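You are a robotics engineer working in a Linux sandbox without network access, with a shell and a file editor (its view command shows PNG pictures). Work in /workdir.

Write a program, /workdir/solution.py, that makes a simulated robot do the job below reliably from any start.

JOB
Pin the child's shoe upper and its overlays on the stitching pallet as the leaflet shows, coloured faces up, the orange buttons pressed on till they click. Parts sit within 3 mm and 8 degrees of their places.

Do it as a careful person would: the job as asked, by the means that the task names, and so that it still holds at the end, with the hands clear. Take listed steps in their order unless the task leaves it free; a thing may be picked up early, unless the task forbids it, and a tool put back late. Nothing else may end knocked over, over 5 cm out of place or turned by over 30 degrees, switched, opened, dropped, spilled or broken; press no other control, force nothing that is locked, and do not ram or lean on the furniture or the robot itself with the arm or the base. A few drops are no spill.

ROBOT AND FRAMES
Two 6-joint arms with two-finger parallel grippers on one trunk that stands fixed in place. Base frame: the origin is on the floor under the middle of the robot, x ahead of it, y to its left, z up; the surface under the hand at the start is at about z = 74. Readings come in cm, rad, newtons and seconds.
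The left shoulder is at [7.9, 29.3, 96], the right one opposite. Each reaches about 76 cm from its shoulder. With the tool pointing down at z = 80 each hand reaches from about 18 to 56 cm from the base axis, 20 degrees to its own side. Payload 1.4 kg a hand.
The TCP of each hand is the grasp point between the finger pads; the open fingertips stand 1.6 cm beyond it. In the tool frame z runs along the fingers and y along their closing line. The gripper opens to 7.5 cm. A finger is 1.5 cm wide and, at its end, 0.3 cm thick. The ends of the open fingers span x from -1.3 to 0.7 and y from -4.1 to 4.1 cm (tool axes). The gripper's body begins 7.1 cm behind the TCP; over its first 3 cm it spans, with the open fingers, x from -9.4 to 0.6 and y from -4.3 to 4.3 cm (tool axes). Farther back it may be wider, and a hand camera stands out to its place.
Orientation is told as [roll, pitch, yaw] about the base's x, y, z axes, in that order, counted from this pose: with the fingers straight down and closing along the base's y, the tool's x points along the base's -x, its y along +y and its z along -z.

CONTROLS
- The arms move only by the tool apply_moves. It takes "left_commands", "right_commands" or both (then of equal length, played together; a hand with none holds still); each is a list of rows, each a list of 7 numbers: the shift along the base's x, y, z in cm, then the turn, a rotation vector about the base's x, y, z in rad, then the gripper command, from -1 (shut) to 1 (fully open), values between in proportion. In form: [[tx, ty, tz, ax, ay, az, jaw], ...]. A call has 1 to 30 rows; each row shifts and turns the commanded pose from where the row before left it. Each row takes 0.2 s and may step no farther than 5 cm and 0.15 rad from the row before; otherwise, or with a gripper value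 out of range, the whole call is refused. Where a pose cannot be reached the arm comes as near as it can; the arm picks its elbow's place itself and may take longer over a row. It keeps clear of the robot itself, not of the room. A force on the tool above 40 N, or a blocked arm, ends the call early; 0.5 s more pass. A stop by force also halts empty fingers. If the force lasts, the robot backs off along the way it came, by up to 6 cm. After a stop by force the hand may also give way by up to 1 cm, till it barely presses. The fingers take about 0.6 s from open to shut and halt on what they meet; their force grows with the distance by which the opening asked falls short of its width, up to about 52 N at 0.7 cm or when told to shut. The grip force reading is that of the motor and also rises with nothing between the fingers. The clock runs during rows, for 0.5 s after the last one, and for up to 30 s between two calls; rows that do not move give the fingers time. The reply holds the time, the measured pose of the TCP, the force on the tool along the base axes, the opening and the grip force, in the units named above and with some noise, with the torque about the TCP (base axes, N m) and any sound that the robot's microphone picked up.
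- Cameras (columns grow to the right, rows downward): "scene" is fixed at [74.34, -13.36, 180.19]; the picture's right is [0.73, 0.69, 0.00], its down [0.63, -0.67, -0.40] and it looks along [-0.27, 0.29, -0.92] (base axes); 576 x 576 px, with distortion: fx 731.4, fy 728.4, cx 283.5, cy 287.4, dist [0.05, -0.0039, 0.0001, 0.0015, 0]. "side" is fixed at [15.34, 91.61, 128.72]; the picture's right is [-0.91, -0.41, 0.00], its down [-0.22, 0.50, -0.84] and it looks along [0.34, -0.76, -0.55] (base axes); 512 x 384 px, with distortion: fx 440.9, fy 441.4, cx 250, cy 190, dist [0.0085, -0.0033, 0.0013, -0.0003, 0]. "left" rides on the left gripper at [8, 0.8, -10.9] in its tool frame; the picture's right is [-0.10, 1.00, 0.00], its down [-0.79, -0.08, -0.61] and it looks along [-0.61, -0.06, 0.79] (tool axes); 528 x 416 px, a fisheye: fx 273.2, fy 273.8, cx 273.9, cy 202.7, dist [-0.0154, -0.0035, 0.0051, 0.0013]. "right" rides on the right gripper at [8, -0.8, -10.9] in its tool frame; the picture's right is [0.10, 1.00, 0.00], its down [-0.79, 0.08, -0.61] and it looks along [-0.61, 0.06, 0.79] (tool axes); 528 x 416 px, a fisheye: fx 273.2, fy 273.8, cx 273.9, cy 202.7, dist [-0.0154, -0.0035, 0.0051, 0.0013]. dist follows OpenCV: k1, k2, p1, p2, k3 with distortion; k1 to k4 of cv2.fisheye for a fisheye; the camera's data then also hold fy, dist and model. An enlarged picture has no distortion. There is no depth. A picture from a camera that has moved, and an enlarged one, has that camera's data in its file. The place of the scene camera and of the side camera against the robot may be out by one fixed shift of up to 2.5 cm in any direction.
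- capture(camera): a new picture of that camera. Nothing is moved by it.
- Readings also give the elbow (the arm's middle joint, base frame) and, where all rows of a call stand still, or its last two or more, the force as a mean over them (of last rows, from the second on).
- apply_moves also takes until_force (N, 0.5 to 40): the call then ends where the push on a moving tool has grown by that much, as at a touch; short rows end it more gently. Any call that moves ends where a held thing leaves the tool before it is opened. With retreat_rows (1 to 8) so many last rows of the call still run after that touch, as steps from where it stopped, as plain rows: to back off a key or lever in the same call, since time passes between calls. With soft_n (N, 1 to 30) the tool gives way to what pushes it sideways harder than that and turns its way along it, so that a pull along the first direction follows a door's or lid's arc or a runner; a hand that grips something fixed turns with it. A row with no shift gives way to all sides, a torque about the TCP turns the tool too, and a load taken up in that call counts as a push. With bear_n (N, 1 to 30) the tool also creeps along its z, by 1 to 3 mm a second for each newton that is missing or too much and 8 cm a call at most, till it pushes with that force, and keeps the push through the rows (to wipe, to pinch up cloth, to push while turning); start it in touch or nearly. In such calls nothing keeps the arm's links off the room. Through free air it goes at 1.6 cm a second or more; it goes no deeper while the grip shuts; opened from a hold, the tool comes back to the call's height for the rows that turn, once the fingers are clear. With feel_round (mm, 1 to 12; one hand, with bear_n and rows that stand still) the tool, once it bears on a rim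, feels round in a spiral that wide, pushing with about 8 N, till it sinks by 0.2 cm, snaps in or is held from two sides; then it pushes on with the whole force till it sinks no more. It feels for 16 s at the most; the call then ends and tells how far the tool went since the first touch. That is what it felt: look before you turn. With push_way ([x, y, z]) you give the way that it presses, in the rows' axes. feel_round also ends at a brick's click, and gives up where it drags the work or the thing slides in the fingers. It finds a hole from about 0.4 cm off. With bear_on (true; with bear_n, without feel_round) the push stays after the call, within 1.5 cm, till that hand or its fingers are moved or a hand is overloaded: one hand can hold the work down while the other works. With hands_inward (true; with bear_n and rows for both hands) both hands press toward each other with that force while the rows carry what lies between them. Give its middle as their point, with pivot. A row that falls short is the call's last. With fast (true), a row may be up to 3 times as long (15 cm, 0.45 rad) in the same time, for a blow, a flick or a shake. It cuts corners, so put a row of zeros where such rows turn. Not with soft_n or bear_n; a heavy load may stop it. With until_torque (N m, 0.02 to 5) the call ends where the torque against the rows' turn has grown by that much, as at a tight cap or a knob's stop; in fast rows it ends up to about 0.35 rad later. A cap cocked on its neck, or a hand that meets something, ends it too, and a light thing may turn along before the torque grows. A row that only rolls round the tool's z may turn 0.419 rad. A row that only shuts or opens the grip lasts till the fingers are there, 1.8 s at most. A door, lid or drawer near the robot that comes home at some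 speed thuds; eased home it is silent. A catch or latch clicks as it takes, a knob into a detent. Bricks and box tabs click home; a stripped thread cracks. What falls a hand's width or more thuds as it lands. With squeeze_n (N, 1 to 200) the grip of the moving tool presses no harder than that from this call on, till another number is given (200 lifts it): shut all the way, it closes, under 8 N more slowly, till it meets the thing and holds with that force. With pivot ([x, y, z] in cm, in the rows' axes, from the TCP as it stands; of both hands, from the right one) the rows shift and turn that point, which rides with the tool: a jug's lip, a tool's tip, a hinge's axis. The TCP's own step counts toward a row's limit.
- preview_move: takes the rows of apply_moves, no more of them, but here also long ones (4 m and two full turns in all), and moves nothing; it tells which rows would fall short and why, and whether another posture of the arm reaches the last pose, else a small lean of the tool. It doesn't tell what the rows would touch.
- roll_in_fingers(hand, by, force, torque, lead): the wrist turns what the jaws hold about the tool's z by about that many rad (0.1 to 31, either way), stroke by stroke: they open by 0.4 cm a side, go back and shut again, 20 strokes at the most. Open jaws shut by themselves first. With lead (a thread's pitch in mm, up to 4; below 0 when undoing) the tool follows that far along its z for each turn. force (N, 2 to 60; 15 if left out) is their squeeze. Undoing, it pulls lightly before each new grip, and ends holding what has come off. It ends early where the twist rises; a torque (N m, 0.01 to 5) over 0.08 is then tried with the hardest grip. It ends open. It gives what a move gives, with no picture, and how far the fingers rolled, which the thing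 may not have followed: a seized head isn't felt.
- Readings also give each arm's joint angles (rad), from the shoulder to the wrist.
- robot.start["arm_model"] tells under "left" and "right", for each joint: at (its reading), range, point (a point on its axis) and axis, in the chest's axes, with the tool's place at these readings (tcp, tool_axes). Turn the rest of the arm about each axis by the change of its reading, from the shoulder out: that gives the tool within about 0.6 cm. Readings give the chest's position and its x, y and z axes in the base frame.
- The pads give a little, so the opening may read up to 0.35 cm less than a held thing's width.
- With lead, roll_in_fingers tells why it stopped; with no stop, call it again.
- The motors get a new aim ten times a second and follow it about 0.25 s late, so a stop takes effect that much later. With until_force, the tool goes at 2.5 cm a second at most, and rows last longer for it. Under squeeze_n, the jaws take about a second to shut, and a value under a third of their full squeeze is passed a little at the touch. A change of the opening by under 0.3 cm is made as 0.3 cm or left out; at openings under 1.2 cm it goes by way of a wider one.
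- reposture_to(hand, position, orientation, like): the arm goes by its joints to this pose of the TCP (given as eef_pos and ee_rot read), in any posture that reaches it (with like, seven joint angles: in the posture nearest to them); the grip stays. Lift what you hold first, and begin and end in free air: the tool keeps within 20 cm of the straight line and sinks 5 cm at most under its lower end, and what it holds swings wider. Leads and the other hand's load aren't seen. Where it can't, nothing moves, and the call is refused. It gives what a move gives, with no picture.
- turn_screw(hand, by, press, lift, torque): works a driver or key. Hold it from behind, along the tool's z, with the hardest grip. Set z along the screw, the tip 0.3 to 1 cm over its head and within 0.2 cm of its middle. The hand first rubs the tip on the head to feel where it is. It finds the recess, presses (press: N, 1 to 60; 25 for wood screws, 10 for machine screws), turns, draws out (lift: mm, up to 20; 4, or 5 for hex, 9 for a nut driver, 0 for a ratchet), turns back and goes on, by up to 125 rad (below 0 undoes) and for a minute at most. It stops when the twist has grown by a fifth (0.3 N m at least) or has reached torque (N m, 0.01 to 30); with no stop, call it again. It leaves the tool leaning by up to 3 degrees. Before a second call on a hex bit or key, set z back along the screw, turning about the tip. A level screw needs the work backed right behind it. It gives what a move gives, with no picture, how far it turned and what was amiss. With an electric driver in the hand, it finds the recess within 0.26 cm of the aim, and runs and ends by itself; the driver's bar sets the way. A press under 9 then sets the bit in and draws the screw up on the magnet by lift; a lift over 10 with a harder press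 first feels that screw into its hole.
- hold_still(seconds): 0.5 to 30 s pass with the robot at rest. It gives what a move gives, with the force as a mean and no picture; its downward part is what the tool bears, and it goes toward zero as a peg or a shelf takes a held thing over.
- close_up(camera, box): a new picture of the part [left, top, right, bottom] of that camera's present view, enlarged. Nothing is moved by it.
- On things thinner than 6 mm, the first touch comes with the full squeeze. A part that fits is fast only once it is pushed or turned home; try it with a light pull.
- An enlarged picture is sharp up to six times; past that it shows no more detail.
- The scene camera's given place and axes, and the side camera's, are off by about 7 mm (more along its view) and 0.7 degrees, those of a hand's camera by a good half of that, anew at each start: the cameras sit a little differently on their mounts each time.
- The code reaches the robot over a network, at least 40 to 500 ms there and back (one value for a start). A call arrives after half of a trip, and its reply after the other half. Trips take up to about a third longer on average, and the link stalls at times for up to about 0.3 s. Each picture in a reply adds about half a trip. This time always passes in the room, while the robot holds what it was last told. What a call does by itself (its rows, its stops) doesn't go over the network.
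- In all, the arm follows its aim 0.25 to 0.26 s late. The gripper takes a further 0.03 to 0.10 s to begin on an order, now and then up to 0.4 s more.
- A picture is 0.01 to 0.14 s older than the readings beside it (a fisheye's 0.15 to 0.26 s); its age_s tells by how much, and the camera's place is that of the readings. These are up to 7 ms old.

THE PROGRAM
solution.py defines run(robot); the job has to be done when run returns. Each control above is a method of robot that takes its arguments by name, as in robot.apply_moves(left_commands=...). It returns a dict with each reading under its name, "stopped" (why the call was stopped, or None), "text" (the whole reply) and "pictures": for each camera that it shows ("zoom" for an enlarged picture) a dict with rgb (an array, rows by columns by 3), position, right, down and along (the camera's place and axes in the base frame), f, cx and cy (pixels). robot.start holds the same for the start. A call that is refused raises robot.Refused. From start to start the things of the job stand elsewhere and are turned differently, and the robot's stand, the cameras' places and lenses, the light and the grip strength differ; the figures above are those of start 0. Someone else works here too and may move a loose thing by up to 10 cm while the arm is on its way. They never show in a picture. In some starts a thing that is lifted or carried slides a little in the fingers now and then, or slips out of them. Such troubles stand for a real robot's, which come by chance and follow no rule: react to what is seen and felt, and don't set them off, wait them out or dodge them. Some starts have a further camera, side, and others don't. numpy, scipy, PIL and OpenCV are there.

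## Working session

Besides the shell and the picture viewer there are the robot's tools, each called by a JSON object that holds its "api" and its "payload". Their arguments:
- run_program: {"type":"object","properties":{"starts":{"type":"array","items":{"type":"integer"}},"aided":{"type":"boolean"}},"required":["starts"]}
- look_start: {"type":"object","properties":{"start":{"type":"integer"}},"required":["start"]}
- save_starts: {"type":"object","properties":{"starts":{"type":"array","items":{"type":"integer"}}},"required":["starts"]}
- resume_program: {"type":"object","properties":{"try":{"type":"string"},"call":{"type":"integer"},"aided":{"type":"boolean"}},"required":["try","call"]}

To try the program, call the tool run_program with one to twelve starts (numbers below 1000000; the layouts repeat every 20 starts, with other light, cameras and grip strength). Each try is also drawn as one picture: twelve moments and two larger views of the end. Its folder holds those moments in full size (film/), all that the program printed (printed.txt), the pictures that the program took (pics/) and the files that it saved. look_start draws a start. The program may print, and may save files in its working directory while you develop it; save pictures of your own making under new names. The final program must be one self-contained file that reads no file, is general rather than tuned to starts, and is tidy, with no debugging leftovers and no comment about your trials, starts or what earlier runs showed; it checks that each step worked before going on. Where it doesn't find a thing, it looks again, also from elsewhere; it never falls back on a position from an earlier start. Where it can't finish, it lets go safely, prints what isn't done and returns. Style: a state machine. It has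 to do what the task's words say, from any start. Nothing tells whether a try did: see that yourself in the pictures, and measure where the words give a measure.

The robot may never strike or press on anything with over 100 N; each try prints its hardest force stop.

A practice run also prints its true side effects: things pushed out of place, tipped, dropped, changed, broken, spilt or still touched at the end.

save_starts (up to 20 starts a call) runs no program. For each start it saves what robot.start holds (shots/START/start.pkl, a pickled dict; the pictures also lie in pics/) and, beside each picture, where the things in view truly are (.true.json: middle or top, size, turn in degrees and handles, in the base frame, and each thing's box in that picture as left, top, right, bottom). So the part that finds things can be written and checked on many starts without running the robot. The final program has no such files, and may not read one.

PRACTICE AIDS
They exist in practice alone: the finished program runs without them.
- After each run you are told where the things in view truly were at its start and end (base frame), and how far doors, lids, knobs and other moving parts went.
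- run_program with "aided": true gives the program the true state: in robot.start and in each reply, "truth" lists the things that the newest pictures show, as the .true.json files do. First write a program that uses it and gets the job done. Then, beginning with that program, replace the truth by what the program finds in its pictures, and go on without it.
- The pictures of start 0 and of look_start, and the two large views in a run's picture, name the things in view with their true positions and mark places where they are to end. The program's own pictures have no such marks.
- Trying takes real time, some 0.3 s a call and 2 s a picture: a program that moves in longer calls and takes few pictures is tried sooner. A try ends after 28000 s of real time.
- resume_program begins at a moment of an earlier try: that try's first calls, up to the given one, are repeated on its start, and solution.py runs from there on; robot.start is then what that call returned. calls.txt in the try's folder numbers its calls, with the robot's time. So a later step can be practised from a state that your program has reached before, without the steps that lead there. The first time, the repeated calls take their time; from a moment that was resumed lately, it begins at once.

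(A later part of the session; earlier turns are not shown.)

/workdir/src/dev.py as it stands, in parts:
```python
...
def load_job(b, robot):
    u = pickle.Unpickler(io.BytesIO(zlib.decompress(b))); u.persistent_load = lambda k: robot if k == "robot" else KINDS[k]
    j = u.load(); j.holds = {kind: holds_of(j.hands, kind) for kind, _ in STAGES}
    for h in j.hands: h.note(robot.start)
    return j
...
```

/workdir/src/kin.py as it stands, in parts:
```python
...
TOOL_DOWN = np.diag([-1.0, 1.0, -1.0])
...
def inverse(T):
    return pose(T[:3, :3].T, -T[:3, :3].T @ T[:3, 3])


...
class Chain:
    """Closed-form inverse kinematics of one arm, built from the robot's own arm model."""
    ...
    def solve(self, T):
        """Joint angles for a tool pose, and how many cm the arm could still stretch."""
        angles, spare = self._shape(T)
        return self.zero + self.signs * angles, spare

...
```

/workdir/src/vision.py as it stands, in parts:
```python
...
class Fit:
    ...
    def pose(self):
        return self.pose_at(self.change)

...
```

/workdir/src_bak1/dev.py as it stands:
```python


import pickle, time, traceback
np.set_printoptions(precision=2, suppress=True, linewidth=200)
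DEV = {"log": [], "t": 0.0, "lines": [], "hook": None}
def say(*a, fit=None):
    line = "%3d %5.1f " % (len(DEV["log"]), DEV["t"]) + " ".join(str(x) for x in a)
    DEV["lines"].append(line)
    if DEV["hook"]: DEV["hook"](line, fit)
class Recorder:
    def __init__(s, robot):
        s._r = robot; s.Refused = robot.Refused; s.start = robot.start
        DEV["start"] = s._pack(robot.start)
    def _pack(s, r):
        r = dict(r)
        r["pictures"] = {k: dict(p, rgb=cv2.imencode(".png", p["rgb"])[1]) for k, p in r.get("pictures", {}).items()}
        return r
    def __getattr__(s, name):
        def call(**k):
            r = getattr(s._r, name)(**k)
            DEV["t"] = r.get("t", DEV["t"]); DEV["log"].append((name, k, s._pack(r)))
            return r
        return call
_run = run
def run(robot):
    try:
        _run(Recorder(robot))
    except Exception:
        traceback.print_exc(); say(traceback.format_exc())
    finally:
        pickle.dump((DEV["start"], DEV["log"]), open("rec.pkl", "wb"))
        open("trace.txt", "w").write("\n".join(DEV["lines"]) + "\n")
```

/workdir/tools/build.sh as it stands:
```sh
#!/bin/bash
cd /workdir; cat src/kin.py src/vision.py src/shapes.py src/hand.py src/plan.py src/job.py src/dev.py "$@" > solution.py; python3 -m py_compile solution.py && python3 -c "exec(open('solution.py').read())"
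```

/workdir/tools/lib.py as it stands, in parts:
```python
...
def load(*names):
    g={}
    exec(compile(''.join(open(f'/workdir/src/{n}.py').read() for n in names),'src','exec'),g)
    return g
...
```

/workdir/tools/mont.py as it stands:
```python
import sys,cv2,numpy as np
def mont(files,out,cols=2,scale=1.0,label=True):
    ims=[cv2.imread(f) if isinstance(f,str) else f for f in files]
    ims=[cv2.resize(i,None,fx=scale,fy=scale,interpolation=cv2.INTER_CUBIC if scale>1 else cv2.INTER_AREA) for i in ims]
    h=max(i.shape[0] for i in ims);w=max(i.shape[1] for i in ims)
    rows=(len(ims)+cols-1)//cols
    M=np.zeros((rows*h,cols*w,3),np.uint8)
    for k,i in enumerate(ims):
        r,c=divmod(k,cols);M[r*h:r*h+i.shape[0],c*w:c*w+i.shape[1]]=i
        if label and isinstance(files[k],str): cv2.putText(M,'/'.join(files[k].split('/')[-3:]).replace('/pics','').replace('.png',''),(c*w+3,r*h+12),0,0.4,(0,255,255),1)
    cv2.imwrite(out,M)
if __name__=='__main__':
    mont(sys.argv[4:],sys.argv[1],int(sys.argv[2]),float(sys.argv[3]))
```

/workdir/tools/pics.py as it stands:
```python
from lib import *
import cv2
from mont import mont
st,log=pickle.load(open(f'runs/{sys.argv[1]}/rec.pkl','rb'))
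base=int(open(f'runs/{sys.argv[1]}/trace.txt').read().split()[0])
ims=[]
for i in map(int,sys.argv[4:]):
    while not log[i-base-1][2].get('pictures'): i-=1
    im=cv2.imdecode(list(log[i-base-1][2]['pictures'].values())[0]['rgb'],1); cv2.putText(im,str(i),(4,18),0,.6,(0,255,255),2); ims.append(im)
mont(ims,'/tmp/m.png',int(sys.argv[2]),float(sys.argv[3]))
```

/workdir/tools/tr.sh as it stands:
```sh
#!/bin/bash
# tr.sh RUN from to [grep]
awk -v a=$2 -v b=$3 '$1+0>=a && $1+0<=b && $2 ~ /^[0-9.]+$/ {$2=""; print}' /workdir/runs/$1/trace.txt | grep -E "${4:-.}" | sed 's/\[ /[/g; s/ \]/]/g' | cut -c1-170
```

```bash
cd /workdir && W=part python3 tools/replay.py 009_start0 298 && cp /tmp/m.png /tmp/m1.png && W=part python3 tools/replay.py 009_start6 242 && cp /tmp/m.png /tmp/m2.png && W=pallet python3 tools/replay.py 009_start0 93 && cp /tmp/m.png /tmp/m3.png && python3 tools/mont.py /tmp/m.png 1 1.0 /tmp/m1.png /tmp/m2.png /tmp/m3.png; cat tools/lib.py
```

```text
 93 134.4  part [39.38 23.02 76.82] tilt [0.3 0.2] moved [-0. -0.  0.] [(141, 151), (0, 0)] doubt 0.019
 93 134.4  pallet [46.64 21.19 74.81] [(78, 93), (3, 30)] doubt 0.021
 93 134.4  miss [-1.57 -0.1 ] mean [-1.56 -0.1 ] z 1.86 1.92
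import sys,pickle,glob,os,json,time
import numpy as np
np.set_printoptions(precision=3,suppress=True,linewidth=170)
def load(*names):
    g={}
    exec(compile(''.join(open(f'/workdir/src/{n}.py').read() for n in names),'src','exec'),g)
    return g
def draw(g,fits,v=None,scale=1):
    import cv2
    if not isinstance(fits,list): fits=[fits]
    if v is None: v=fits[0].matches[0][1].view
    im=np.uint8(np.clip(v.rgb*np.where(v.hidden[...,None]>0,0.75,1)+np.where(v.hidden[...,None]>0,[0,0,30],0),0,255))[...,::-1]
    im=cv2.resize(im,None,fx=scale,fy=scale,interpolation=cv2.INTER_CUBIC)
    for fit in fits:
      for mark,m in fit.matches:
        if not len(m.points) or m.view.rgb is not v.rgb: continue
        for p,r in zip(v.project(g['carry'](fit.pose,m.points)),m.misses(fit.pose)):
            cv2.circle(im,tuple(np.int32(((p+.5)*scale-.5)*16)),14,(0,255,255) if abs(r)<1.3 else (255,0,255),-1,cv2.LINE_AA,4)
    return imTraceback (most recent call last):
  File "solution.py", line 1407, in run
    r = dict(r)
    
  File "solution.py", line 1377, in load_job
    if isinstance(o, Kind): return KINDS.index(o)
                  ^^^^^^^^^^^^^^^^^^^
  File "solution.py", line 749, in note
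    """Moves are given as true tool poses; the readings' tilt and shift and the joints' friction are allowed for."""
                                                    ^^^^^^^^^^^^^^^^^^^^^^^^^^^^
KeyError: 'left_ee_rot'
Traceback (most recent call last):
  File "solution.py", line 1407, in run
    r = dict(r)
    
  File "solution.py", line 1377, in load_job
    if isinstance(o, Kind): return KINDS.index(o)
                  ^^^^^^^^^^^^^^^^^^^
  File "solution.py", line 749, in note
    """Moves are given as true tool poses; the readings' tilt and shift and the joints' friction are allowed for."""
                                                    ^^^^^^^^^^^^^^^^^^^^^^^^^^^^
KeyError: 'left_ee_rot'
```

View /tmp/m.png

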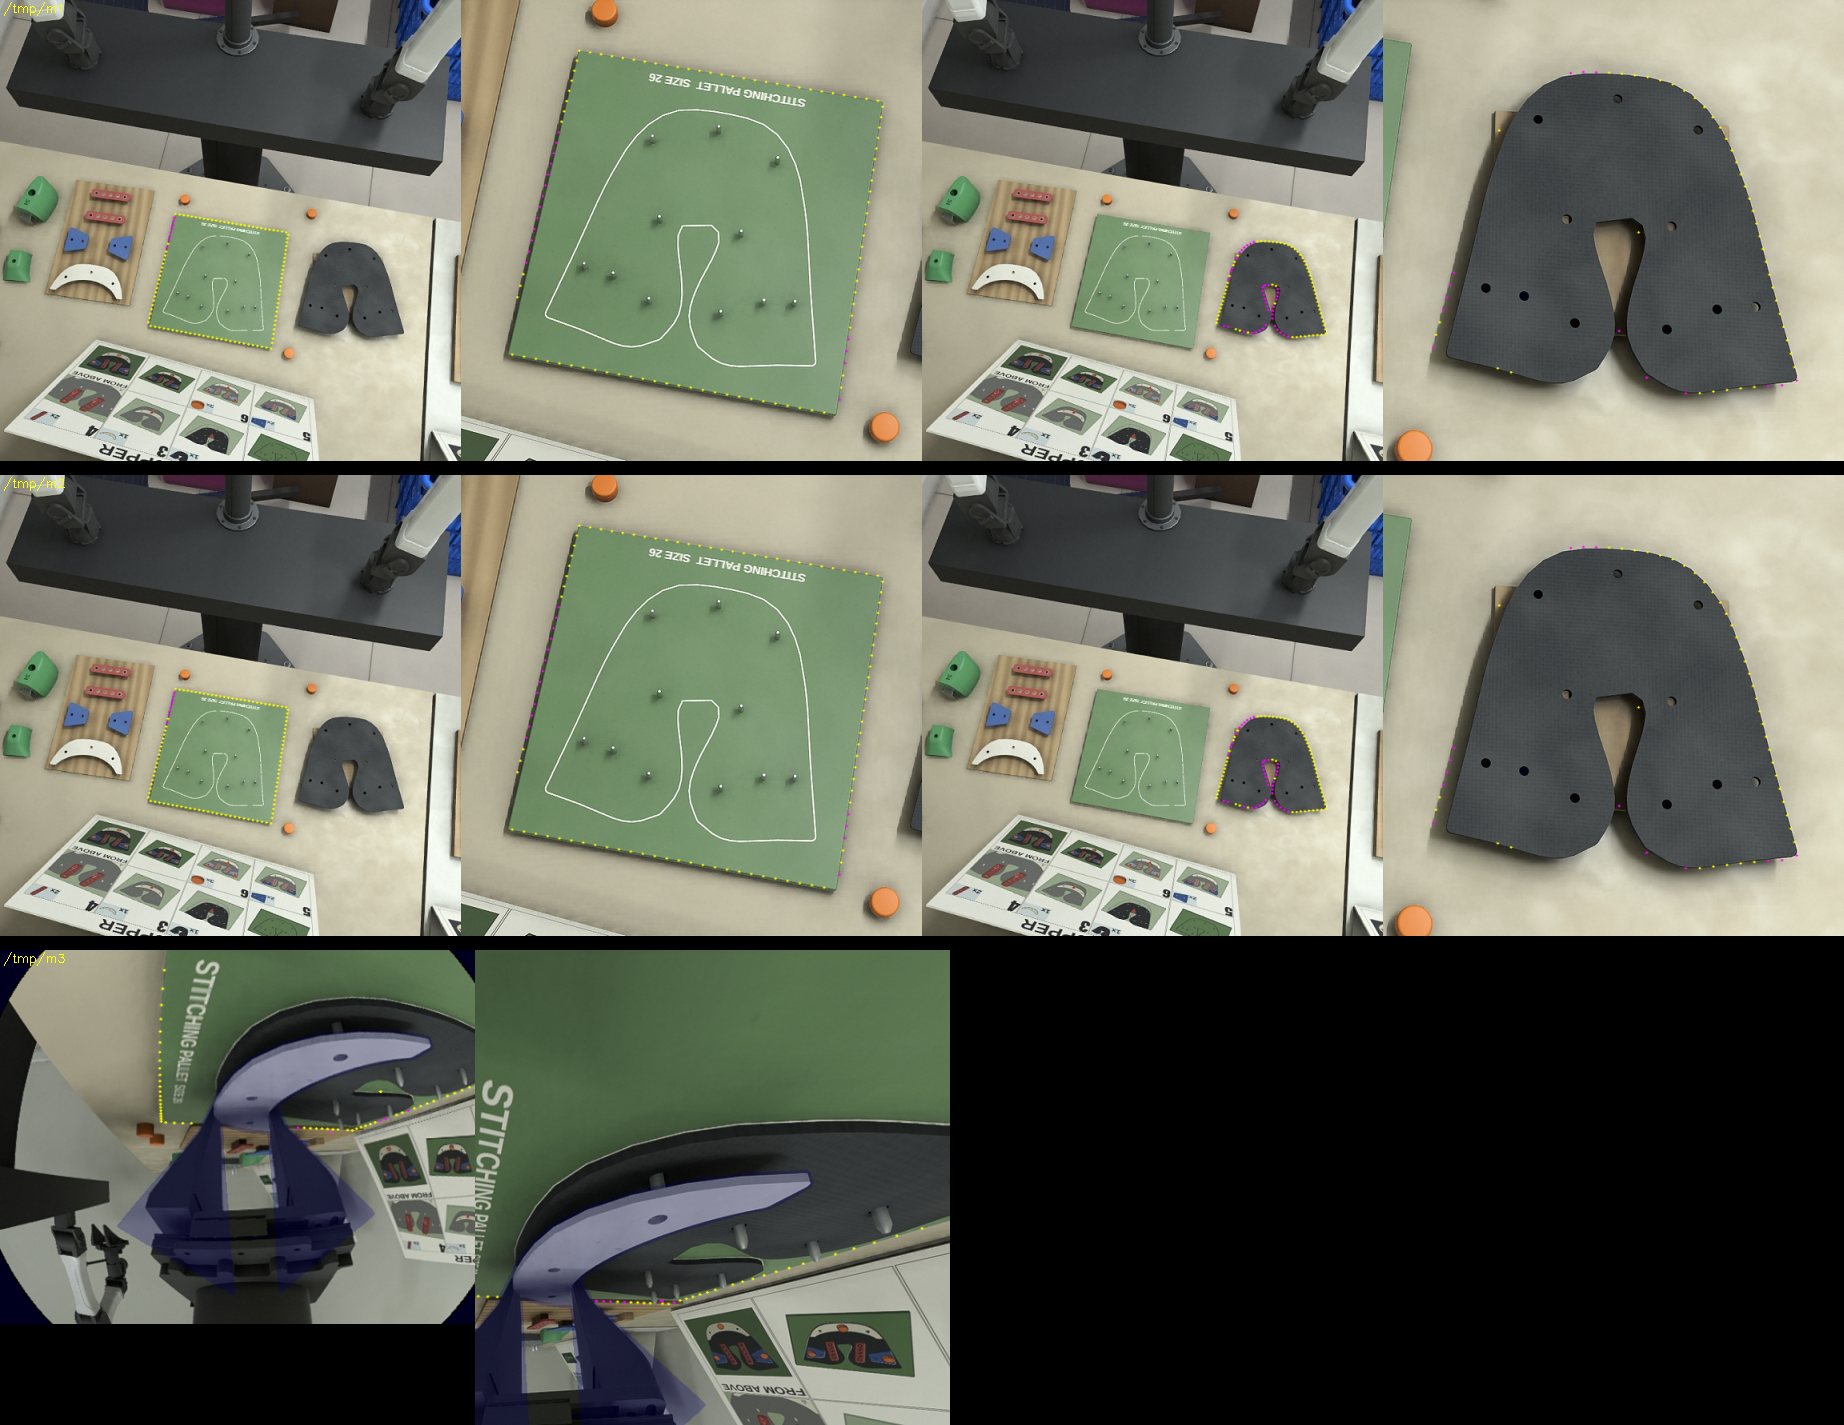

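```bash
cd /workdir && sed -i 's/    for h in j.hands: h.note(robot.start)/    for h in j.hands:\n        if h.name + "_ee_rot" in robot.start: h.note(robot.start)/' src/dev.py && tools/build.sh && export SRC=solution.py && W=part python3 tools/replay.py 009_start0 298 && cp /tmp/m.png /tmp/m1.png && W=part python3 tools/replay.py 009_start6 242 && cp /tmp/m.png /tmp/m2.png && python3 tools/mont.py /tmp/m.png 1 1.0 /tmp/m1.png /tmp/m2.png
```

```text
298 379.3  part [40.55 -1.46 75.39] tilt [6.2 3.3] moved [ 0.11 -0.57 -0.62] [(129, 220), (17, 60)] doubt 0.037
298 379.3 let_go
242 287.5  part [ 43.83 -15.44  76.4 ] tilt [1.5 1.3] moved [ 0.18 -0.01 -0.09] [(108, 220), (80, 120)] doubt 0.031
242 287.5 let_go
```

View /tmp/m.png

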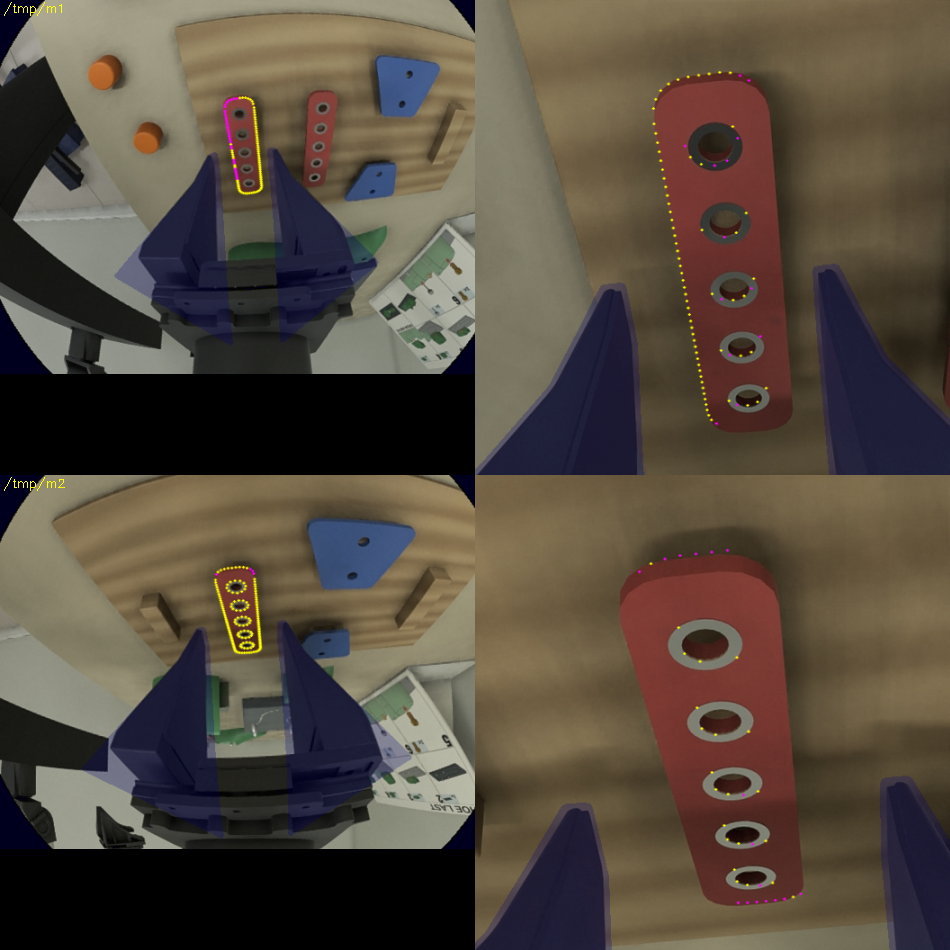

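```bash
cd /workdir && cat > tools/drift.py <<'E'
from lib import *
g=load('kin','vision'); globals().update(g)
for run in sys.argv[1:]:
    st,log=pickle.load(open(f'runs/{run}/rec.pkl','rb'))
    out=[]
    for i in range(1,len(log)-1):
        if log[i][0]=='capture' and log[i+1][0]=='close_up' and log[i][1]['camera']!='scene' and log[i-1][0]=='apply_moves':
            a=list(log[i][2]['pictures'].values())[0]; b=list(log[i+1][2]['pictures'].values())[0]
            A=np.array([a['right'],a['down'],a['along']]);B=np.array([b['right'],b['down'],b['along']])
            d=np.array(b['position'])-a['position']
            out.append((i+1,np.linalg.norm(d),np.abs(A-B).max(),a.get('age_s'),log[i][2].get('t',0)-log[i-1][2]['t']))
            if i+1 in(297,241): print(i+1,d,np.abs(A-B).max(),{k:v for k,v in a.items() if k!='rgb'},{k:v for k,v in b.items() if k!='rgb'},log[i][2].keys(),log[i][2]['text'],log[i+1][2]['text'],log[i-1][2]['text'])
    o=np.array(out); print(run,len(o),np.percentile(o[:,1],[50,90,99,100]),np.percentile(o[:,2],[50,90,99,100]),o[:,3].mean(),np.percentile(o[:,4],[0,50,100]))
E
python3 tools/drift.py 009_start0 009_start6 009_start1 | cut -c1-2500
```

```text
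297 [ 0.    0.01 -0.03] 0.0010000000000000009 {'position': array([41.22,  9.19, 87.14]), 'right': array([ 0.989, -0.147,  0.028]), 'down': array([-0.117, -0.636,  0.763]), 'along': array([-0.094, -0.758, -0.646]), 'f': 273.2, 'cx': 273.9, 'cy': 202.7, 'fy': 273.8, 'dist': array([-0.015, -0.004,  0.005,  0.001]), 'model': 'fisheye', 'age_s': 0.254} {'position': array([41.22,  9.2 , 87.11]), 'right': array([ 0.989, -0.148,  0.027]), 'down': array([-0.116, -0.636,  0.763]), 'along': array([-0.095, -0.757, -0.646]), 'f': 976.0, 'cx': 287.8, 'cy': 430.9, 'age_s': 0.231} dict_keys(['stopped', 'text', 'taken', 'truth', 'pictures']) taken 3.57 times; it has an f, cx and cy of its own t: 379.3
left_eef_pos: [40.11, -0.97, 78.3]
left_ee_rot: [0.011, -0.215, -1.627]
left_force: [7.9, -7.0, -1.0]
left_torque: [0.09, 0.07, -0.03]
left_finger_gap: 3.46
left_finger_force: 0.1
left_joint angles: [0.752, 0.874, 0.0, 1.349, 0.771, 1.414, -0.862]
left_elbow: [22.32, 14.8, 112.88]
right_eef_pos: [7.69, -55.72, 100.14]
right_ee_rot: [-0.124, -0.071, -0.862]
right_force: [-0.1, 0.2, -0.1]
right_torque: [0.03, 0.01, 0.01]
right_finger_gap: 4.19
right_finger_force: 0.0
right_joint angles: [-1.375, -0.026, 0.0, 1.765, 1.281, 1.644, -0.513]
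right_elbow: [6.31, -31.3, 122.4]
left joints allow a turn about the tool's z of: [1.047, -2.967]
chest position: [0.01, -0.01, 95.99]
chest axes: [[1.0, 0.0, 0.0], [0.0, 1.0, 0.0], [0.0, 0.0, 1.0]]
009_start0 196 [0.    0.022 0.087 0.127] [0.    0.    0.002 0.002] 0.24414285714285716 [-904.2  -469.25  -16.2 ]
241 [-0.07 -0.01  0.04] 0.00379999999999997 {'position': array([40.88, -1.82, 84.06]), 'right': array([0.998, 0.009, 0.067]), 'down': array([-0.06 , -0.343,  0.938]), 'along': array([ 0.032, -0.939, -0.342]), 'f': 273.2, 'cx': 273.9, 'cy': 202.7, 'fy': 273.8, 'dist': array([-0.015, -0.004,  0.005,  0.001]), 'model': 'fisheye', 'age_s': 0.258} {'position': array([40.81, -1.83, 84.1 ]), 'right': array([0.998, 0.007, 0.067]), 'down': array([-0.061, -0.347,  0.936]), 'along': array([ 0.03 , -0.938, -0.345]), 'f': 1066.5, 'cx': 312.0, 'cy': 494.6, 'age_s': 0.228} dict_keys(['stopped', 'text', 'taken', 'truth', 'pictures']) taken 3.90 times; it has an f, cx and cy of its own t: 287.5
left_eef_pos: [41.39, -14.45, 79.18]
left_ee_rot: [0.016, -0.567, -1.487]
left_force: [-5.0, 5.2, 0.6]
left_torque: [0.03, -0.08, 0.09]
left_finger_gap: 4.22
left_finger_force: 0.1
left_joint angles: [0.848, 1.044, 0.0, 1.056, 0.562, 1.258, -0.557]
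left_elbow: [22.38, 11.4, 109.28]
right_eef_pos: [6.37, -54.84, 97.72]
right_ee_rot: [0.044, 0.017, -0.866]
right_force: [0.3, 2.4, 0.0]
right_torque: [0.01, -0.03, -0.01]
right_finger_gap: 4.0
right_finger_force: 0.0
right_joint angles: [-1.471, 0.08, 0.0, 1.758, 1.344, 1.546, -0.606]
right_elbow: [6.4, -34.11, 122.28]
left joints allow a turn about the tool's z of: [1.396, -2.618]
chest position: [0.0, -0.01, 96.01]
chest axes: [[1.0, 0.0, 0.0], [0.0, 1.0, 0.0], [0.0, 0.0, 1.0]]
297 [0. 0. 0.] 9.999999999998899e-05 {'position': array([35.35,  6.49, 84.21]), 'right': array([ 0.053,  0.999, -0.005]), 'down': array([ 0.358, -0.015,  0.934]), 'along': array([ 0.932, -0.051, -0.358]), 'f': 273.2, 'cx': 273.9, 'cy': 202.7, 'fy': 273.8, 'dist': array([-0.015, -0.004,  0.005,  0.001]), 'model': 'fisheye', 'age_s': 0.232} {'position': array([35.35,  6.49, 84.21]), 'right': array([ 0.053,  0.999, -0.005]), 'down': array([ 0.358, -0.015,  0.934]), 'along': array([ 0.932, -0.051, -0.358]), 'f': 1197.3, 'cx': 246.7, 'cy': 360.7, 'age_s': 0.246} dict_keys(['stopped', 'text', 'taken', 'truth', 'pictures']) taken 4.38 times; it has an f, cx and cy of its own t: 361.4
left_eef_pos: [6.58, 56.84, 97.55]
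left_ee_rot: [-0.073, 0.056, 0.871]
left_force: [0.2, -0.7, -0.2]
left_torque: [0.01, 0.01, 0.02]
left_finger_gap: 2.63
left_finger_force: 0.0
left_joint angles: [-1.473, 0.202, 0.0, 1.635, 1.393, 1.543, -0.602]
left_elbow: [6.69, 37.31, 121.9]
right_eef_pos: [47.9, 5.73, 78.98]
right_ee_rot: [0.052, -0.541, -0.164]
right_force: [1.3, 0.4, 0.7]
right_torque: [0.0, 0.0, 0.05]
right_finger_gap: 4.11
right_finger_force: 15.6
right_joint angles: [0.766, 1.021, 0.0, 1.091, 0.642, 1.962, 0.838]
right_elbow: [23.59, -13.02, 109.79]
right joints allow a turn about the tool's z of: [1.222, -2.967]
chest position: [0.0, -0.01, 96.01]
chest axes: [[1.0, 0.0, 0.0], [0.0, 1.0, 0.0], [0.0, 0.0, 1.0]]
009_start6 194 [0.    0.037 0.088 0.182] [0.    0.001 0.003 0.006] 0.24465979381443298 [-779.9 -410.7  -15.3]
297 [0. 0. 0.] 0.00010000000000000286 {'position': array([45.08,  1.11, 81.93]), 'right': array([ 0.05 ,  0.997, -0.062]), 'down': array([0.273, 0.046, 0.961]), 'along': array([ 0.961, -0.065, -0.27 ]), 'f': 273.2, 'cx': 273.9, 'cy': 202.7, 'fy': 273.8, 'dist': array([-0.015, -0.004,  0.005,  0.001]), 'model': 'fisheye', 'age_s': 0.199} {'position': array([45.08,  1.11, 81.93]), 'right': array([ 0.05 ,  0.997, -0.062]), 'down': array([0.273, 0.046, 0.961]), 'along': array([ 0.961, -0.065, -0.27 ]), 'f': 1030.3, 'cx': 267.5, 'cy': 357.1, 'age_s': 0.204} dict_keys(['stopped', 'text', 'taken', 'truth', 'pictures']) taken 3.77 times; it has an f, cx and cy of its own t: 379.0
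left_eef_pos: [7.47, 54.73, 97.72]
left_ee_rot: [-0.031, -0.026, 0.873]
left_force: [-0.6, -0.2, 0.1]
left_torque: [0.0, 0.0, 0.01]
left_finger_gap: 2.6
left_finger_force: 0.2
left_joint angles: [-1.442, 0.04, 0.0, 1.791, 1.306, 1.531, -0.569]
left_elbow: [6.41, 33.02, 122.39]
right_eef_pos: [58.09, 0.24, 77.93]
right_ee_rot: [-0.007, -0.64, -0.124]
right_force: [-3.6, -3.0, 2.5]
right_torque: [-0.02, 0.0, 0.03]
right_finger_gap: 4.12
right_finger_force: 18.2
right_joint angles: [0.599, 1.234, 0.0, 0.75, 0.651, 1.983, 0.616]
right_elbow: [28.21, -14.79, 104.69]
right joints allow a turn about the tool's z of: [1.396, -2.793]
chest position: [0.0, 0.01, 95.98]
chest axes: [[1.0, 0.0, 0.0], [0.0, 1.0, 0.0], [0.0, 0.0, 1.0]]
009_start1 206 [0.    0.018 0.129 0.212] [0.    0.    0.002 0.004] 0.20061165048543694 [-1140.1  -464.3   -16.4]
```

```bash
cd /workdir && cat > tools/drift.py <<'E'
from lib import *
g=load('kin','vision','shapes','hand'); globals().update(g)
rd=lambda r,k: pose(Rotation.from_euler("xyz",r[k+"_ee_rot"]).as_matrix()@TOOL_DOWN,r[k+"_eef_pos"])
def place(p): return pose(Rotation.from_matrix(np.array([p['right'],p['down'],p['along']]).T).as_matrix(),p['position'])
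for run in sys.argv[1:]:
    st,log=pickle.load(open(f'runs/{run}/rec.pkl','rb'))
    M={k:inverse(rd(st,k))@place(st['pictures'][k]) for k in('left','right')}
    ch={k:Chain(st['arm_model'][k],np.array(st['chest position'])) for k in M}
    out=[]
    for i in range(1,len(log)-1):
        if log[i][0]=='capture' and log[i+1][0]=='close_up' and log[i][1]['camera']!='scene' and log[i-1][0]=='apply_moves':
            k=log[i][1]['camera']
            a=place(list(log[i][2]['pictures'].values())[0])@inverse(M[k]); b=place(list(log[i+1][2]['pictures'].values())[0])@inverse(M[k]); r=rd(log[i-1][2],k)
            d1=(a-r)[:3,3]; d2=(b-a)[:3,3]
            out.append((np.linalg.norm(d1),np.linalg.norm(d2)))
            if out[-1][1]>0.05 or out[-1][0]>0.1: print(i,len(log[i-1][1][k+'_commands']),d1.round(2),d2.round(2),((ch[k].solve(a)[0]-ch[k].solve(r)[0])*1e3).round(0),((ch[k].solve(b)[0]-ch[k].solve(a)[0])*1e3).round(0))
    o=np.array(out); print(run,len(o),np.percentile(o,[50,75,90,99,100],axis=0).T)
E
python3 tools/drift.py 009_start6 009_start1 | cut -c1-200; sed -n 1,30p runs/009_start6/calls.txt | cut -c1-200
```

```text
49 6 [ 0.08  0.07 -0.01] [0. 0. 0.] [ 1.  3. -5.  0.  1.  1.] [0. 0. 0. 0. 0. 0.]
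57 19 [0.08 0.07 0.02] [-0.   -0.01 -0.  ] [ 0.  4. -9.  5.  1. -1.] [-0. -0.  1. -0. -0. -0.]
66 6 [ 0.07  0.07 -0.01] [0. 0. 0.] [  1.   5. -10.   6.   3.   1.] [0. 0. 0. 0. 0. 0.]
72 4 [0.09 0.07 0.01] [ 0. -0. -0.] [  0.   6. -13.   9.   2.  -0.] [ 0.  0. -0.  0.  0. -0.]
78 6 [0.08 0.06 0.01] [ 0.   -0.01  0.01] [ -0.   5. -10.   7.   0.  -2.] [-0. -1.  1. -0. -0. -0.]
81 6 [0.07 0.06 0.05] [ 0.02 -0.01  0.03] [-0.  4. -9.  6.  1.  0.] [-0. -0. -0.  0. -1. -1.]
84 6 [0.04 0.09 0.04] [-0.01  0.01  0.02] [ 1.  4. -8.  5.  2.  0.] [ 0. -0. -0.  0.  1. -0.]
87 6 [ 0.09  0.07 -0.02] [ 0.02 -0.04 -0.06] [  0.   6. -10.   6.   3.   0.] [-1.  1. -0.  0. -0. -0.]
99 4 [ 0.07  0.09 -0.  ] [ 0. -0. -0.] [  0.   6. -11.   7.   1.  -0.] [-0.  0. -0.  0.  0.  0.]
105 4 [ 0.05  0.11 -0.02] [ 0. -0. -0.] [  1.   6. -10.   6.   3.   0.] [ 0.  0. -0.  0.  0.  0.]
111 6 [ 0.08  0.07 -0.  ] [ 0. -0. -0.] [  0.   5. -10.   6.   2.  -0.] [ 0.  0. -0.  0.  0. -0.]
117 6 [ 0.04  0.04 -0.03] [-0.01 -0.03 -0.05] [ 0.  5. -8.  6.  2. -1.] [-0.  1.  0. -0. -0. -0.]
123 3 [0.11 0.06 0.06] [ 0.   -0.03 -0.05] [-1.  2. -7.  4. -0. -2.] [-0.  1. -0.  0. -0. -1.]
126 6 [ 0.02  0.07 -0.04] [-0.07  0.08  0.05] [  1.   6. -10.   7.   0.  -3.] [ 2. -1. -1.  1.  1. -0.]
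129 6 [0.08 0.08 0.02] [ 0. -0. -0.] [  0.   6. -12.   8.   2.  -0.] [ 0.  0. -0.  0.  0. -0.]
139 19 [ 0.12  0.06 -0.  ] [ 0.01 -0.02  0.01] [  1.   6. -11.   5.   3.  -0.] [-0. -0.  0. -0. -0. -1.]
150 26 [0.05 0.09 0.03] [-0.   -0.   -0.01] [ 2.  2. -6.  2.  1.  1.] [-0.  0.  0. -0. -0. -0.]
153 6 [ 0.04  0.1  -0.  ] [0.01 0.02 0.03] [ 2.  3. -6.  2.  2.  1.] [ 0. -1.  1. -1.  0. -0.]
158 4 [0.07 0.09 0.02] [0. 0. 0.] [ 2.  4. -8.  3.  2.  1.] [0. 0. 0. 0. 0. 0.]
175 6 [-0.07  0.02 -0.04] [ 0.06  0.06 -0.01] [ 2. -1.  4. -3.  4.  3.] [-3.  0.  0. -1. -1. -0.]
183 6 [-0.06  0.03 -0.05] [-0.04 -0.07  0.03] [ 1. -2.  6. -5.  2.  3.] [ 2. -1. -0.  1. -1.  0.]
240 6 [-0.11 -0.04 -0.02] [-0.09  0.01 -0.01] [ 3. -2.  3. -2.  3.  1.] [ 2. -0. -1.  4.  3. -1.]
274 5 [ 0.   -0.04  0.02] [-0.04 -0.04 -0.03] [ 1. -0.  0. -1.  1.  0.] [ 2.  1. -0.  0.  1.  1.]
468 4 [-0.07 -0.07 -0.  ] [0.05 0.04 0.02] [ 2.  0. -0.  0.  1.  1.] [-1.  0. -1.  1. -0. -0.]
500 5 [ 0.01 -0.01  0.01] [0.02 0.04 0.02] [ 0. -0.  0. -1.  1.  1.] [-1. -0. -0.  0.  1. -0.]
532 6 [ 0.   -0.02  0.02] [0.   0.04 0.05] [-1. -1.  0.  1. -2. -0.] [ 1. -1. -0.  1.  0.  1.]
558 6 [ 0.02 -0.01  0.01] [-0.03  0.01 -0.05] [-1.  0. -1.  0. -2. -1.] [ 1.  1.  1. -1.  0.  0.]
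600 4 [ 0.03 -0.05 -0.01] [-0.15  0.12 -0.06] [-2. -1.  3. -2. -3. -2.] [4. 1. 1. 0. 1. 1.]
627 6 [-0.02 -0.02 -0.01] [ 0.08  0.09 -0.  ] [ 3.  0.  0. -1.  3.  4.] [-6.  0. -0. -1. -3. -0.]
713 4 [-0.09 -0.06  0.04] [-0.01 -0.01  0.02] [ 3. -2.  2.  0.  4.  2.] [ 0. -1.  1. -0.  1.  0.]
009_start6 194 [[0.047 0.08  0.1   0.119 0.141]
 [0.001 0.015 0.043 0.116 0.203]]
11 24 [ 0.07  0.12 -0.11] [ 0.02 -0.01  0.02] [-3.  7. -8.  5.  1.  0.] [-0. -1.  0. -1. -1. -0.]
66 6 [-0.08  0.13  0.08] [0.   0.   0.01] [ 3. -3.  4. -4.  1.  1.] [-0. -0. -0.  0. -0.  0.]
98 6 [-0.04 -0.06 -0.07] [0.04 0.02 0.  ] [  2.   9. -17.  12.   2.  -0.] [-1.  0. -1.  0. -0. -0.]
101 6 [ 0.08  0.12 -0.24] [-0.12 -0.16  0.13] [ -2.   9. -12.  10.   0.  -0.] [ 3.  1. -7.  6. -1.  0.]
124 6 [ 0.06  0.09 -0.01] [ 0.01 -0.    0.  ] [-2.  2. -4.  3. -0. -0.] [-0.  0. -1.  0. -0. -0.]
144 6 [-0.15  0.2   0.06] [0.   0.01 0.01] [ 5. -4.  4. -1. -0.  2.] [ 0. -0.  0. -1.  0.  0.]
197 6 [-0.02  0.12  0.07] [0.   0.   0.01] [ 2.  0. -3.  2. -1. -2.] [ 0. -0.  1. -1.  0. -0.]
365 6 [0.02 0.05 0.07] [-0.04  0.03 -0.03] [ 0. -1. -0. -1. -0.  1.] [ 1. -0.  2. -1.  1. -0.]
377 4 [-0.02  0.05  0.04] [ 0.03 -0.05  0.02] [ 1.  2. -7.  7. -0.  1.] [-1. -1.  1. -0. -0. -0.]
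386 6 [ 0.03 -0.07 -0.04] [0.   0.02 0.05] [-2.  1. -1.  1. -2. -2.] [ 0. -1.  0.  0.  0.  0.]
395 4 [0.05 0.01 0.15] [-0.01 -0.03 -0.05] [-1. -2. -2.  2. -3.  0.] [-0.  0.  1. -0. -0. -0.]
422 6 [ 0.09 -0.13 -0.02] [-0.06  0.12  0.05] [-3.  1. -0. -1. -0. -2.] [ 2. -0. -1.  1.  1.  1.]
513 21 [0.09 0.1  0.  ] [-0.01 -0.02 -0.01] [-5.  1. -3.  2. -2. -2.] [ 1.  1. -0.  0.  1.  1.]
549 6 [-0.04  0.14 -0.01] [ 0.01 -0.02 -0.  ] [-6.  2. -2.  4. -3. -4.] [ 2. -1.  1. -2.  2.  1.]
583 6 [-0.02 -0.07 -0.03] [ 0.04  0.04 -0.01] [ 2.  3. -5.  4.  1.  0.] [-1.  0. -0.  0. -0. -0.]
615 7 [-0.01 -0.08 -0.1 ] [-0.    0.   -0.01] [ 2.  6. -8.  5.  1.  0.] [-0.  0. -0.  0. -0.  0.]
633 7 [-0.   -0.07 -0.04] [ 0.1   0.09 -0.01] [ 1.  5. -9.  6. -0.  0.] [-2.  3. -6.  2. -1. -1.]
651 7 [ 0.06 -0.02 -0.04] [ 0.01  0.16 -0.06] [ 0.  4. -6.  3.  1. -2.] [-4.  1.  1. -0. -2.  1.]
662 13 [-0.03 -0.09 -0.06] [0.01 0.   0.  ] [ 3.  3. -3.  2.  3.  3.] [-0.  0. -1.  0.  0. -0.]
686 8 [-0.08  0.07 -0.18] [-0.01  0.01 -0.03] [-1.  4. -1.  3. -0.  1.] [-0.  1. -0.  0. -0. -0.]
707 26 [-0.   -0.12  0.03] [ 0. -0.  0.] [  2.   5. -10.   6.   1.   2.] [-0. -0.  0. -0.  0.  0.]
710 8 [-0.09  0.02 -0.19] [-0.01  0.   -0.02] [ 1.  4. -1.  2.  2.  1.] [0. 0. 0. 0. 0. 0.]
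723 8 [0.1  0.07 0.01] [ 0. -0.  0.] [-2.  4. -7.  5.  1.  1.] [ 0. -0.  0. -0. -0. -0.]
748 8 [ 0.06 -0.03 -0.08] [ 0.    0.   -0.01] [  1.   7. -11.   7.   3.   1.] [ 0.  0. -0. -0.  0. -0.]
798 8 [ 0.06  0.14 -0.05] [-0. -0.  0.] [-2.  3. -5.  4.  4.  2.] [-0. -0.  0.  0. -1.  0.]
009_start1 206 [[0.059 0.079 0.098 0.212 0.284]
 [0.002 0.011 0.022 0.139 0.234]]
1 3.3 s apply_moves
2 7.3 s apply_moves
3 7.4 s capture
4 7.8 s close_up
5 8.9 s close_up
6 15.3 s apply_moves
7 15.3 s capture
8 17.0 s close_up
9 17.3 s capture
10 24.1 s apply_moves
11 29.5 s apply_moves
12 29.5 s capture
13 31.3 s close_up
14 31.5 s capture
15 35.5 s apply_moves
16 35.6 s capture
17 36.2 s close_up
18 38.1 s apply_moves
19 38.1 s capture
20 38.3 s close_up
21 40.2 s apply_moves
22 41.6 s apply_moves
23 43.0 s apply_moves
24 43.0 s capture
25 43.2 s close_up
26 47.7 s apply_moves
27 47.8 s capture
28 47.9 s close_up
29 49.9 s apply_moves
30 50.0 s capture
```

```bash
cd /workdir && tools/tr.sh 009_start12 106 165 | grep -v "scene pallet"; echo; tools/tr.sh 009_start6 149 172 | grep -v "scene pallet"
```

```text
106  spot toe cap [35.57 -2.43 72.67] -164 0.96 0.96
106  plan
106  move toe cap left lean 28 width 3.15 cost 8.5 [35.57 -2.43] -> [61.72 11.76] True
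106  reach
109  spot toe cap [35.84 -1.95 74.24] -158 0.96 0.85
109  pinch
112  part [35.78 -2.12 74.45] tilt [-1.3 -0.2] moved [-0.06 -0.17 0.21] [(123, 158), (24, 24)] doubt 0.020
115  part [35.84 -1.89 74.28] tilt [-1. -0.] moved [0.06 0.23 -0.16] [(135, 165), (16, 28)] doubt 0.022
118  part [35.91 -1.78 74.17] tilt [-0.5 -1.6] moved [0.07 0.11 -0.11] [(122, 155), (21, 24)] doubt 0.020
121  part [35.95 -1.85 74.21] tilt [-1.2 -0.7] moved [0.04 -0.07 0.04] [(126, 161), (15, 24)] doubt 0.025
122  at grip [0.06 -0.1 0.38] [-0.2, -0.6, 3.0]
123  gap 0.03 0.1 width 3.15
123  let_go
125  survey
129  spot toe cap [37.58 -1.7 72.79] 174 0.96 0.96
129  plan
129  move toe cap left lean 28 width 3.15 cost 7.9 [37.58 -1.7] -> [61.72 11.76] True
129  reach
132  spot toe cap [37.78 -1.38 74.15] -180 0.93 0.83
132  pinch
135  part [38.02 -1.31 74.08] tilt [-0.6 0.1] moved [0.24 0.07 -0.07] [(127, 161), (15, 24)] doubt 0.030
136  at grip [-0.08 0.02 0.41] [-0.3, 0.3, 3.6]
137  gap 2.94 19.1 width 3.15
140  part [37.39 -1.39 76.25] tilt [0.1 -0.4] moved [-0.52 -0.2 0.28] [(84, 112), (15, 24)] doubt 0.022
140  bring
141  align
143  part [62.35 11.85 79.6] tilt [-4.4 11.8] moved [0.64 -0.13 0.81] [(63, 101), (6, 24)] doubt 0.033
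143  let_go
145  survey
149  spot toe cap [61.9 11.49 74.9] 89 0.96 0.92
149  plan
149  move toe cap left lean 28 width 2.65 cost 8.8 [61.9 11.49] -> [61.72 11.76] True
149  reach
152  spot toe cap [61.71 12.09 76.78] 94 0.95 0.91
152  pinch
155  part [61.83 12.04 76.68] tilt [-6.9 -3.8] moved [0.13 -0.05 -0.1] [(142, 156), (15, 24)] doubt 0.019
156  at grip [0.15 -0. 0.09] [0.2, -0.3, 0.9]
157  gap 0.0 0.1 width 2.65
157  let_go
159  survey
163  spot toe cap [62.06 11.6 75.36] 84 0.96 0.85
163  plan
163  move toe cap left lean 28 width 2.65 cost 10.3 [62.06 11.6] -> [61.77 11.77] True
163  reach

149  spot toe cap [55.48 -13.82 75.2] -85 0.96 0.95
149  plan
149  move toe cap right lean 20 width 3.17 cost 2.8 [55.48 -13.82] -> [38.78 9.68] True
149  reach
152  spot toe cap [56.35 -14.58 75.54] -86 0.93 0.88
152  pinch
155  part [56.3 -14.46 75.51] tilt [-0.4 2.2] moved [-0.05 0.12 -0.03] [(167, 187), (30, 36)] doubt 0.012
156  at grip [-0.08 -0.05 -0.1] [3.9, 0.0, 1.0]
157  gap 3.07 16.4 width 3.17
160  part [56.28 -14.41 76.92] tilt [-0.7 2.1] moved [-0.1 0.05 0.07] [(108, 125), (21, 24)] doubt 0.014
160  bring
161  align
163  part [38.89 9.3 78.74] tilt [-0.4 1.9] moved [0.04 -0.48 -0.22] [(116, 139), (23, 24)] doubt 0.013
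163  pallet [46.07 9.7 74.98] [(81, 81), (20, 22)] doubt 0.010
163  miss [0.57 0.02] mean [0.54 0.02] z 3.43 3.71
164  STOPPED stopped in row 6 (right hand): the held thing left the tool; the commanded pose is now the measured one
164  let_go
166  survey
171  spot toe cap [38.88 9.35 75.83] -90 0.96 0.98
171  plan
171  move toe cap left lean 0 width 3.17 cost 1.3 [38.88 9.35] -> [38.78 9.68] True
171  reach
```

```bash
cd /workdir && python3 tools/pics.py 009_start12 4 0.75 120 121 139 140 142 143 154 155
```

```text
(no output)
```

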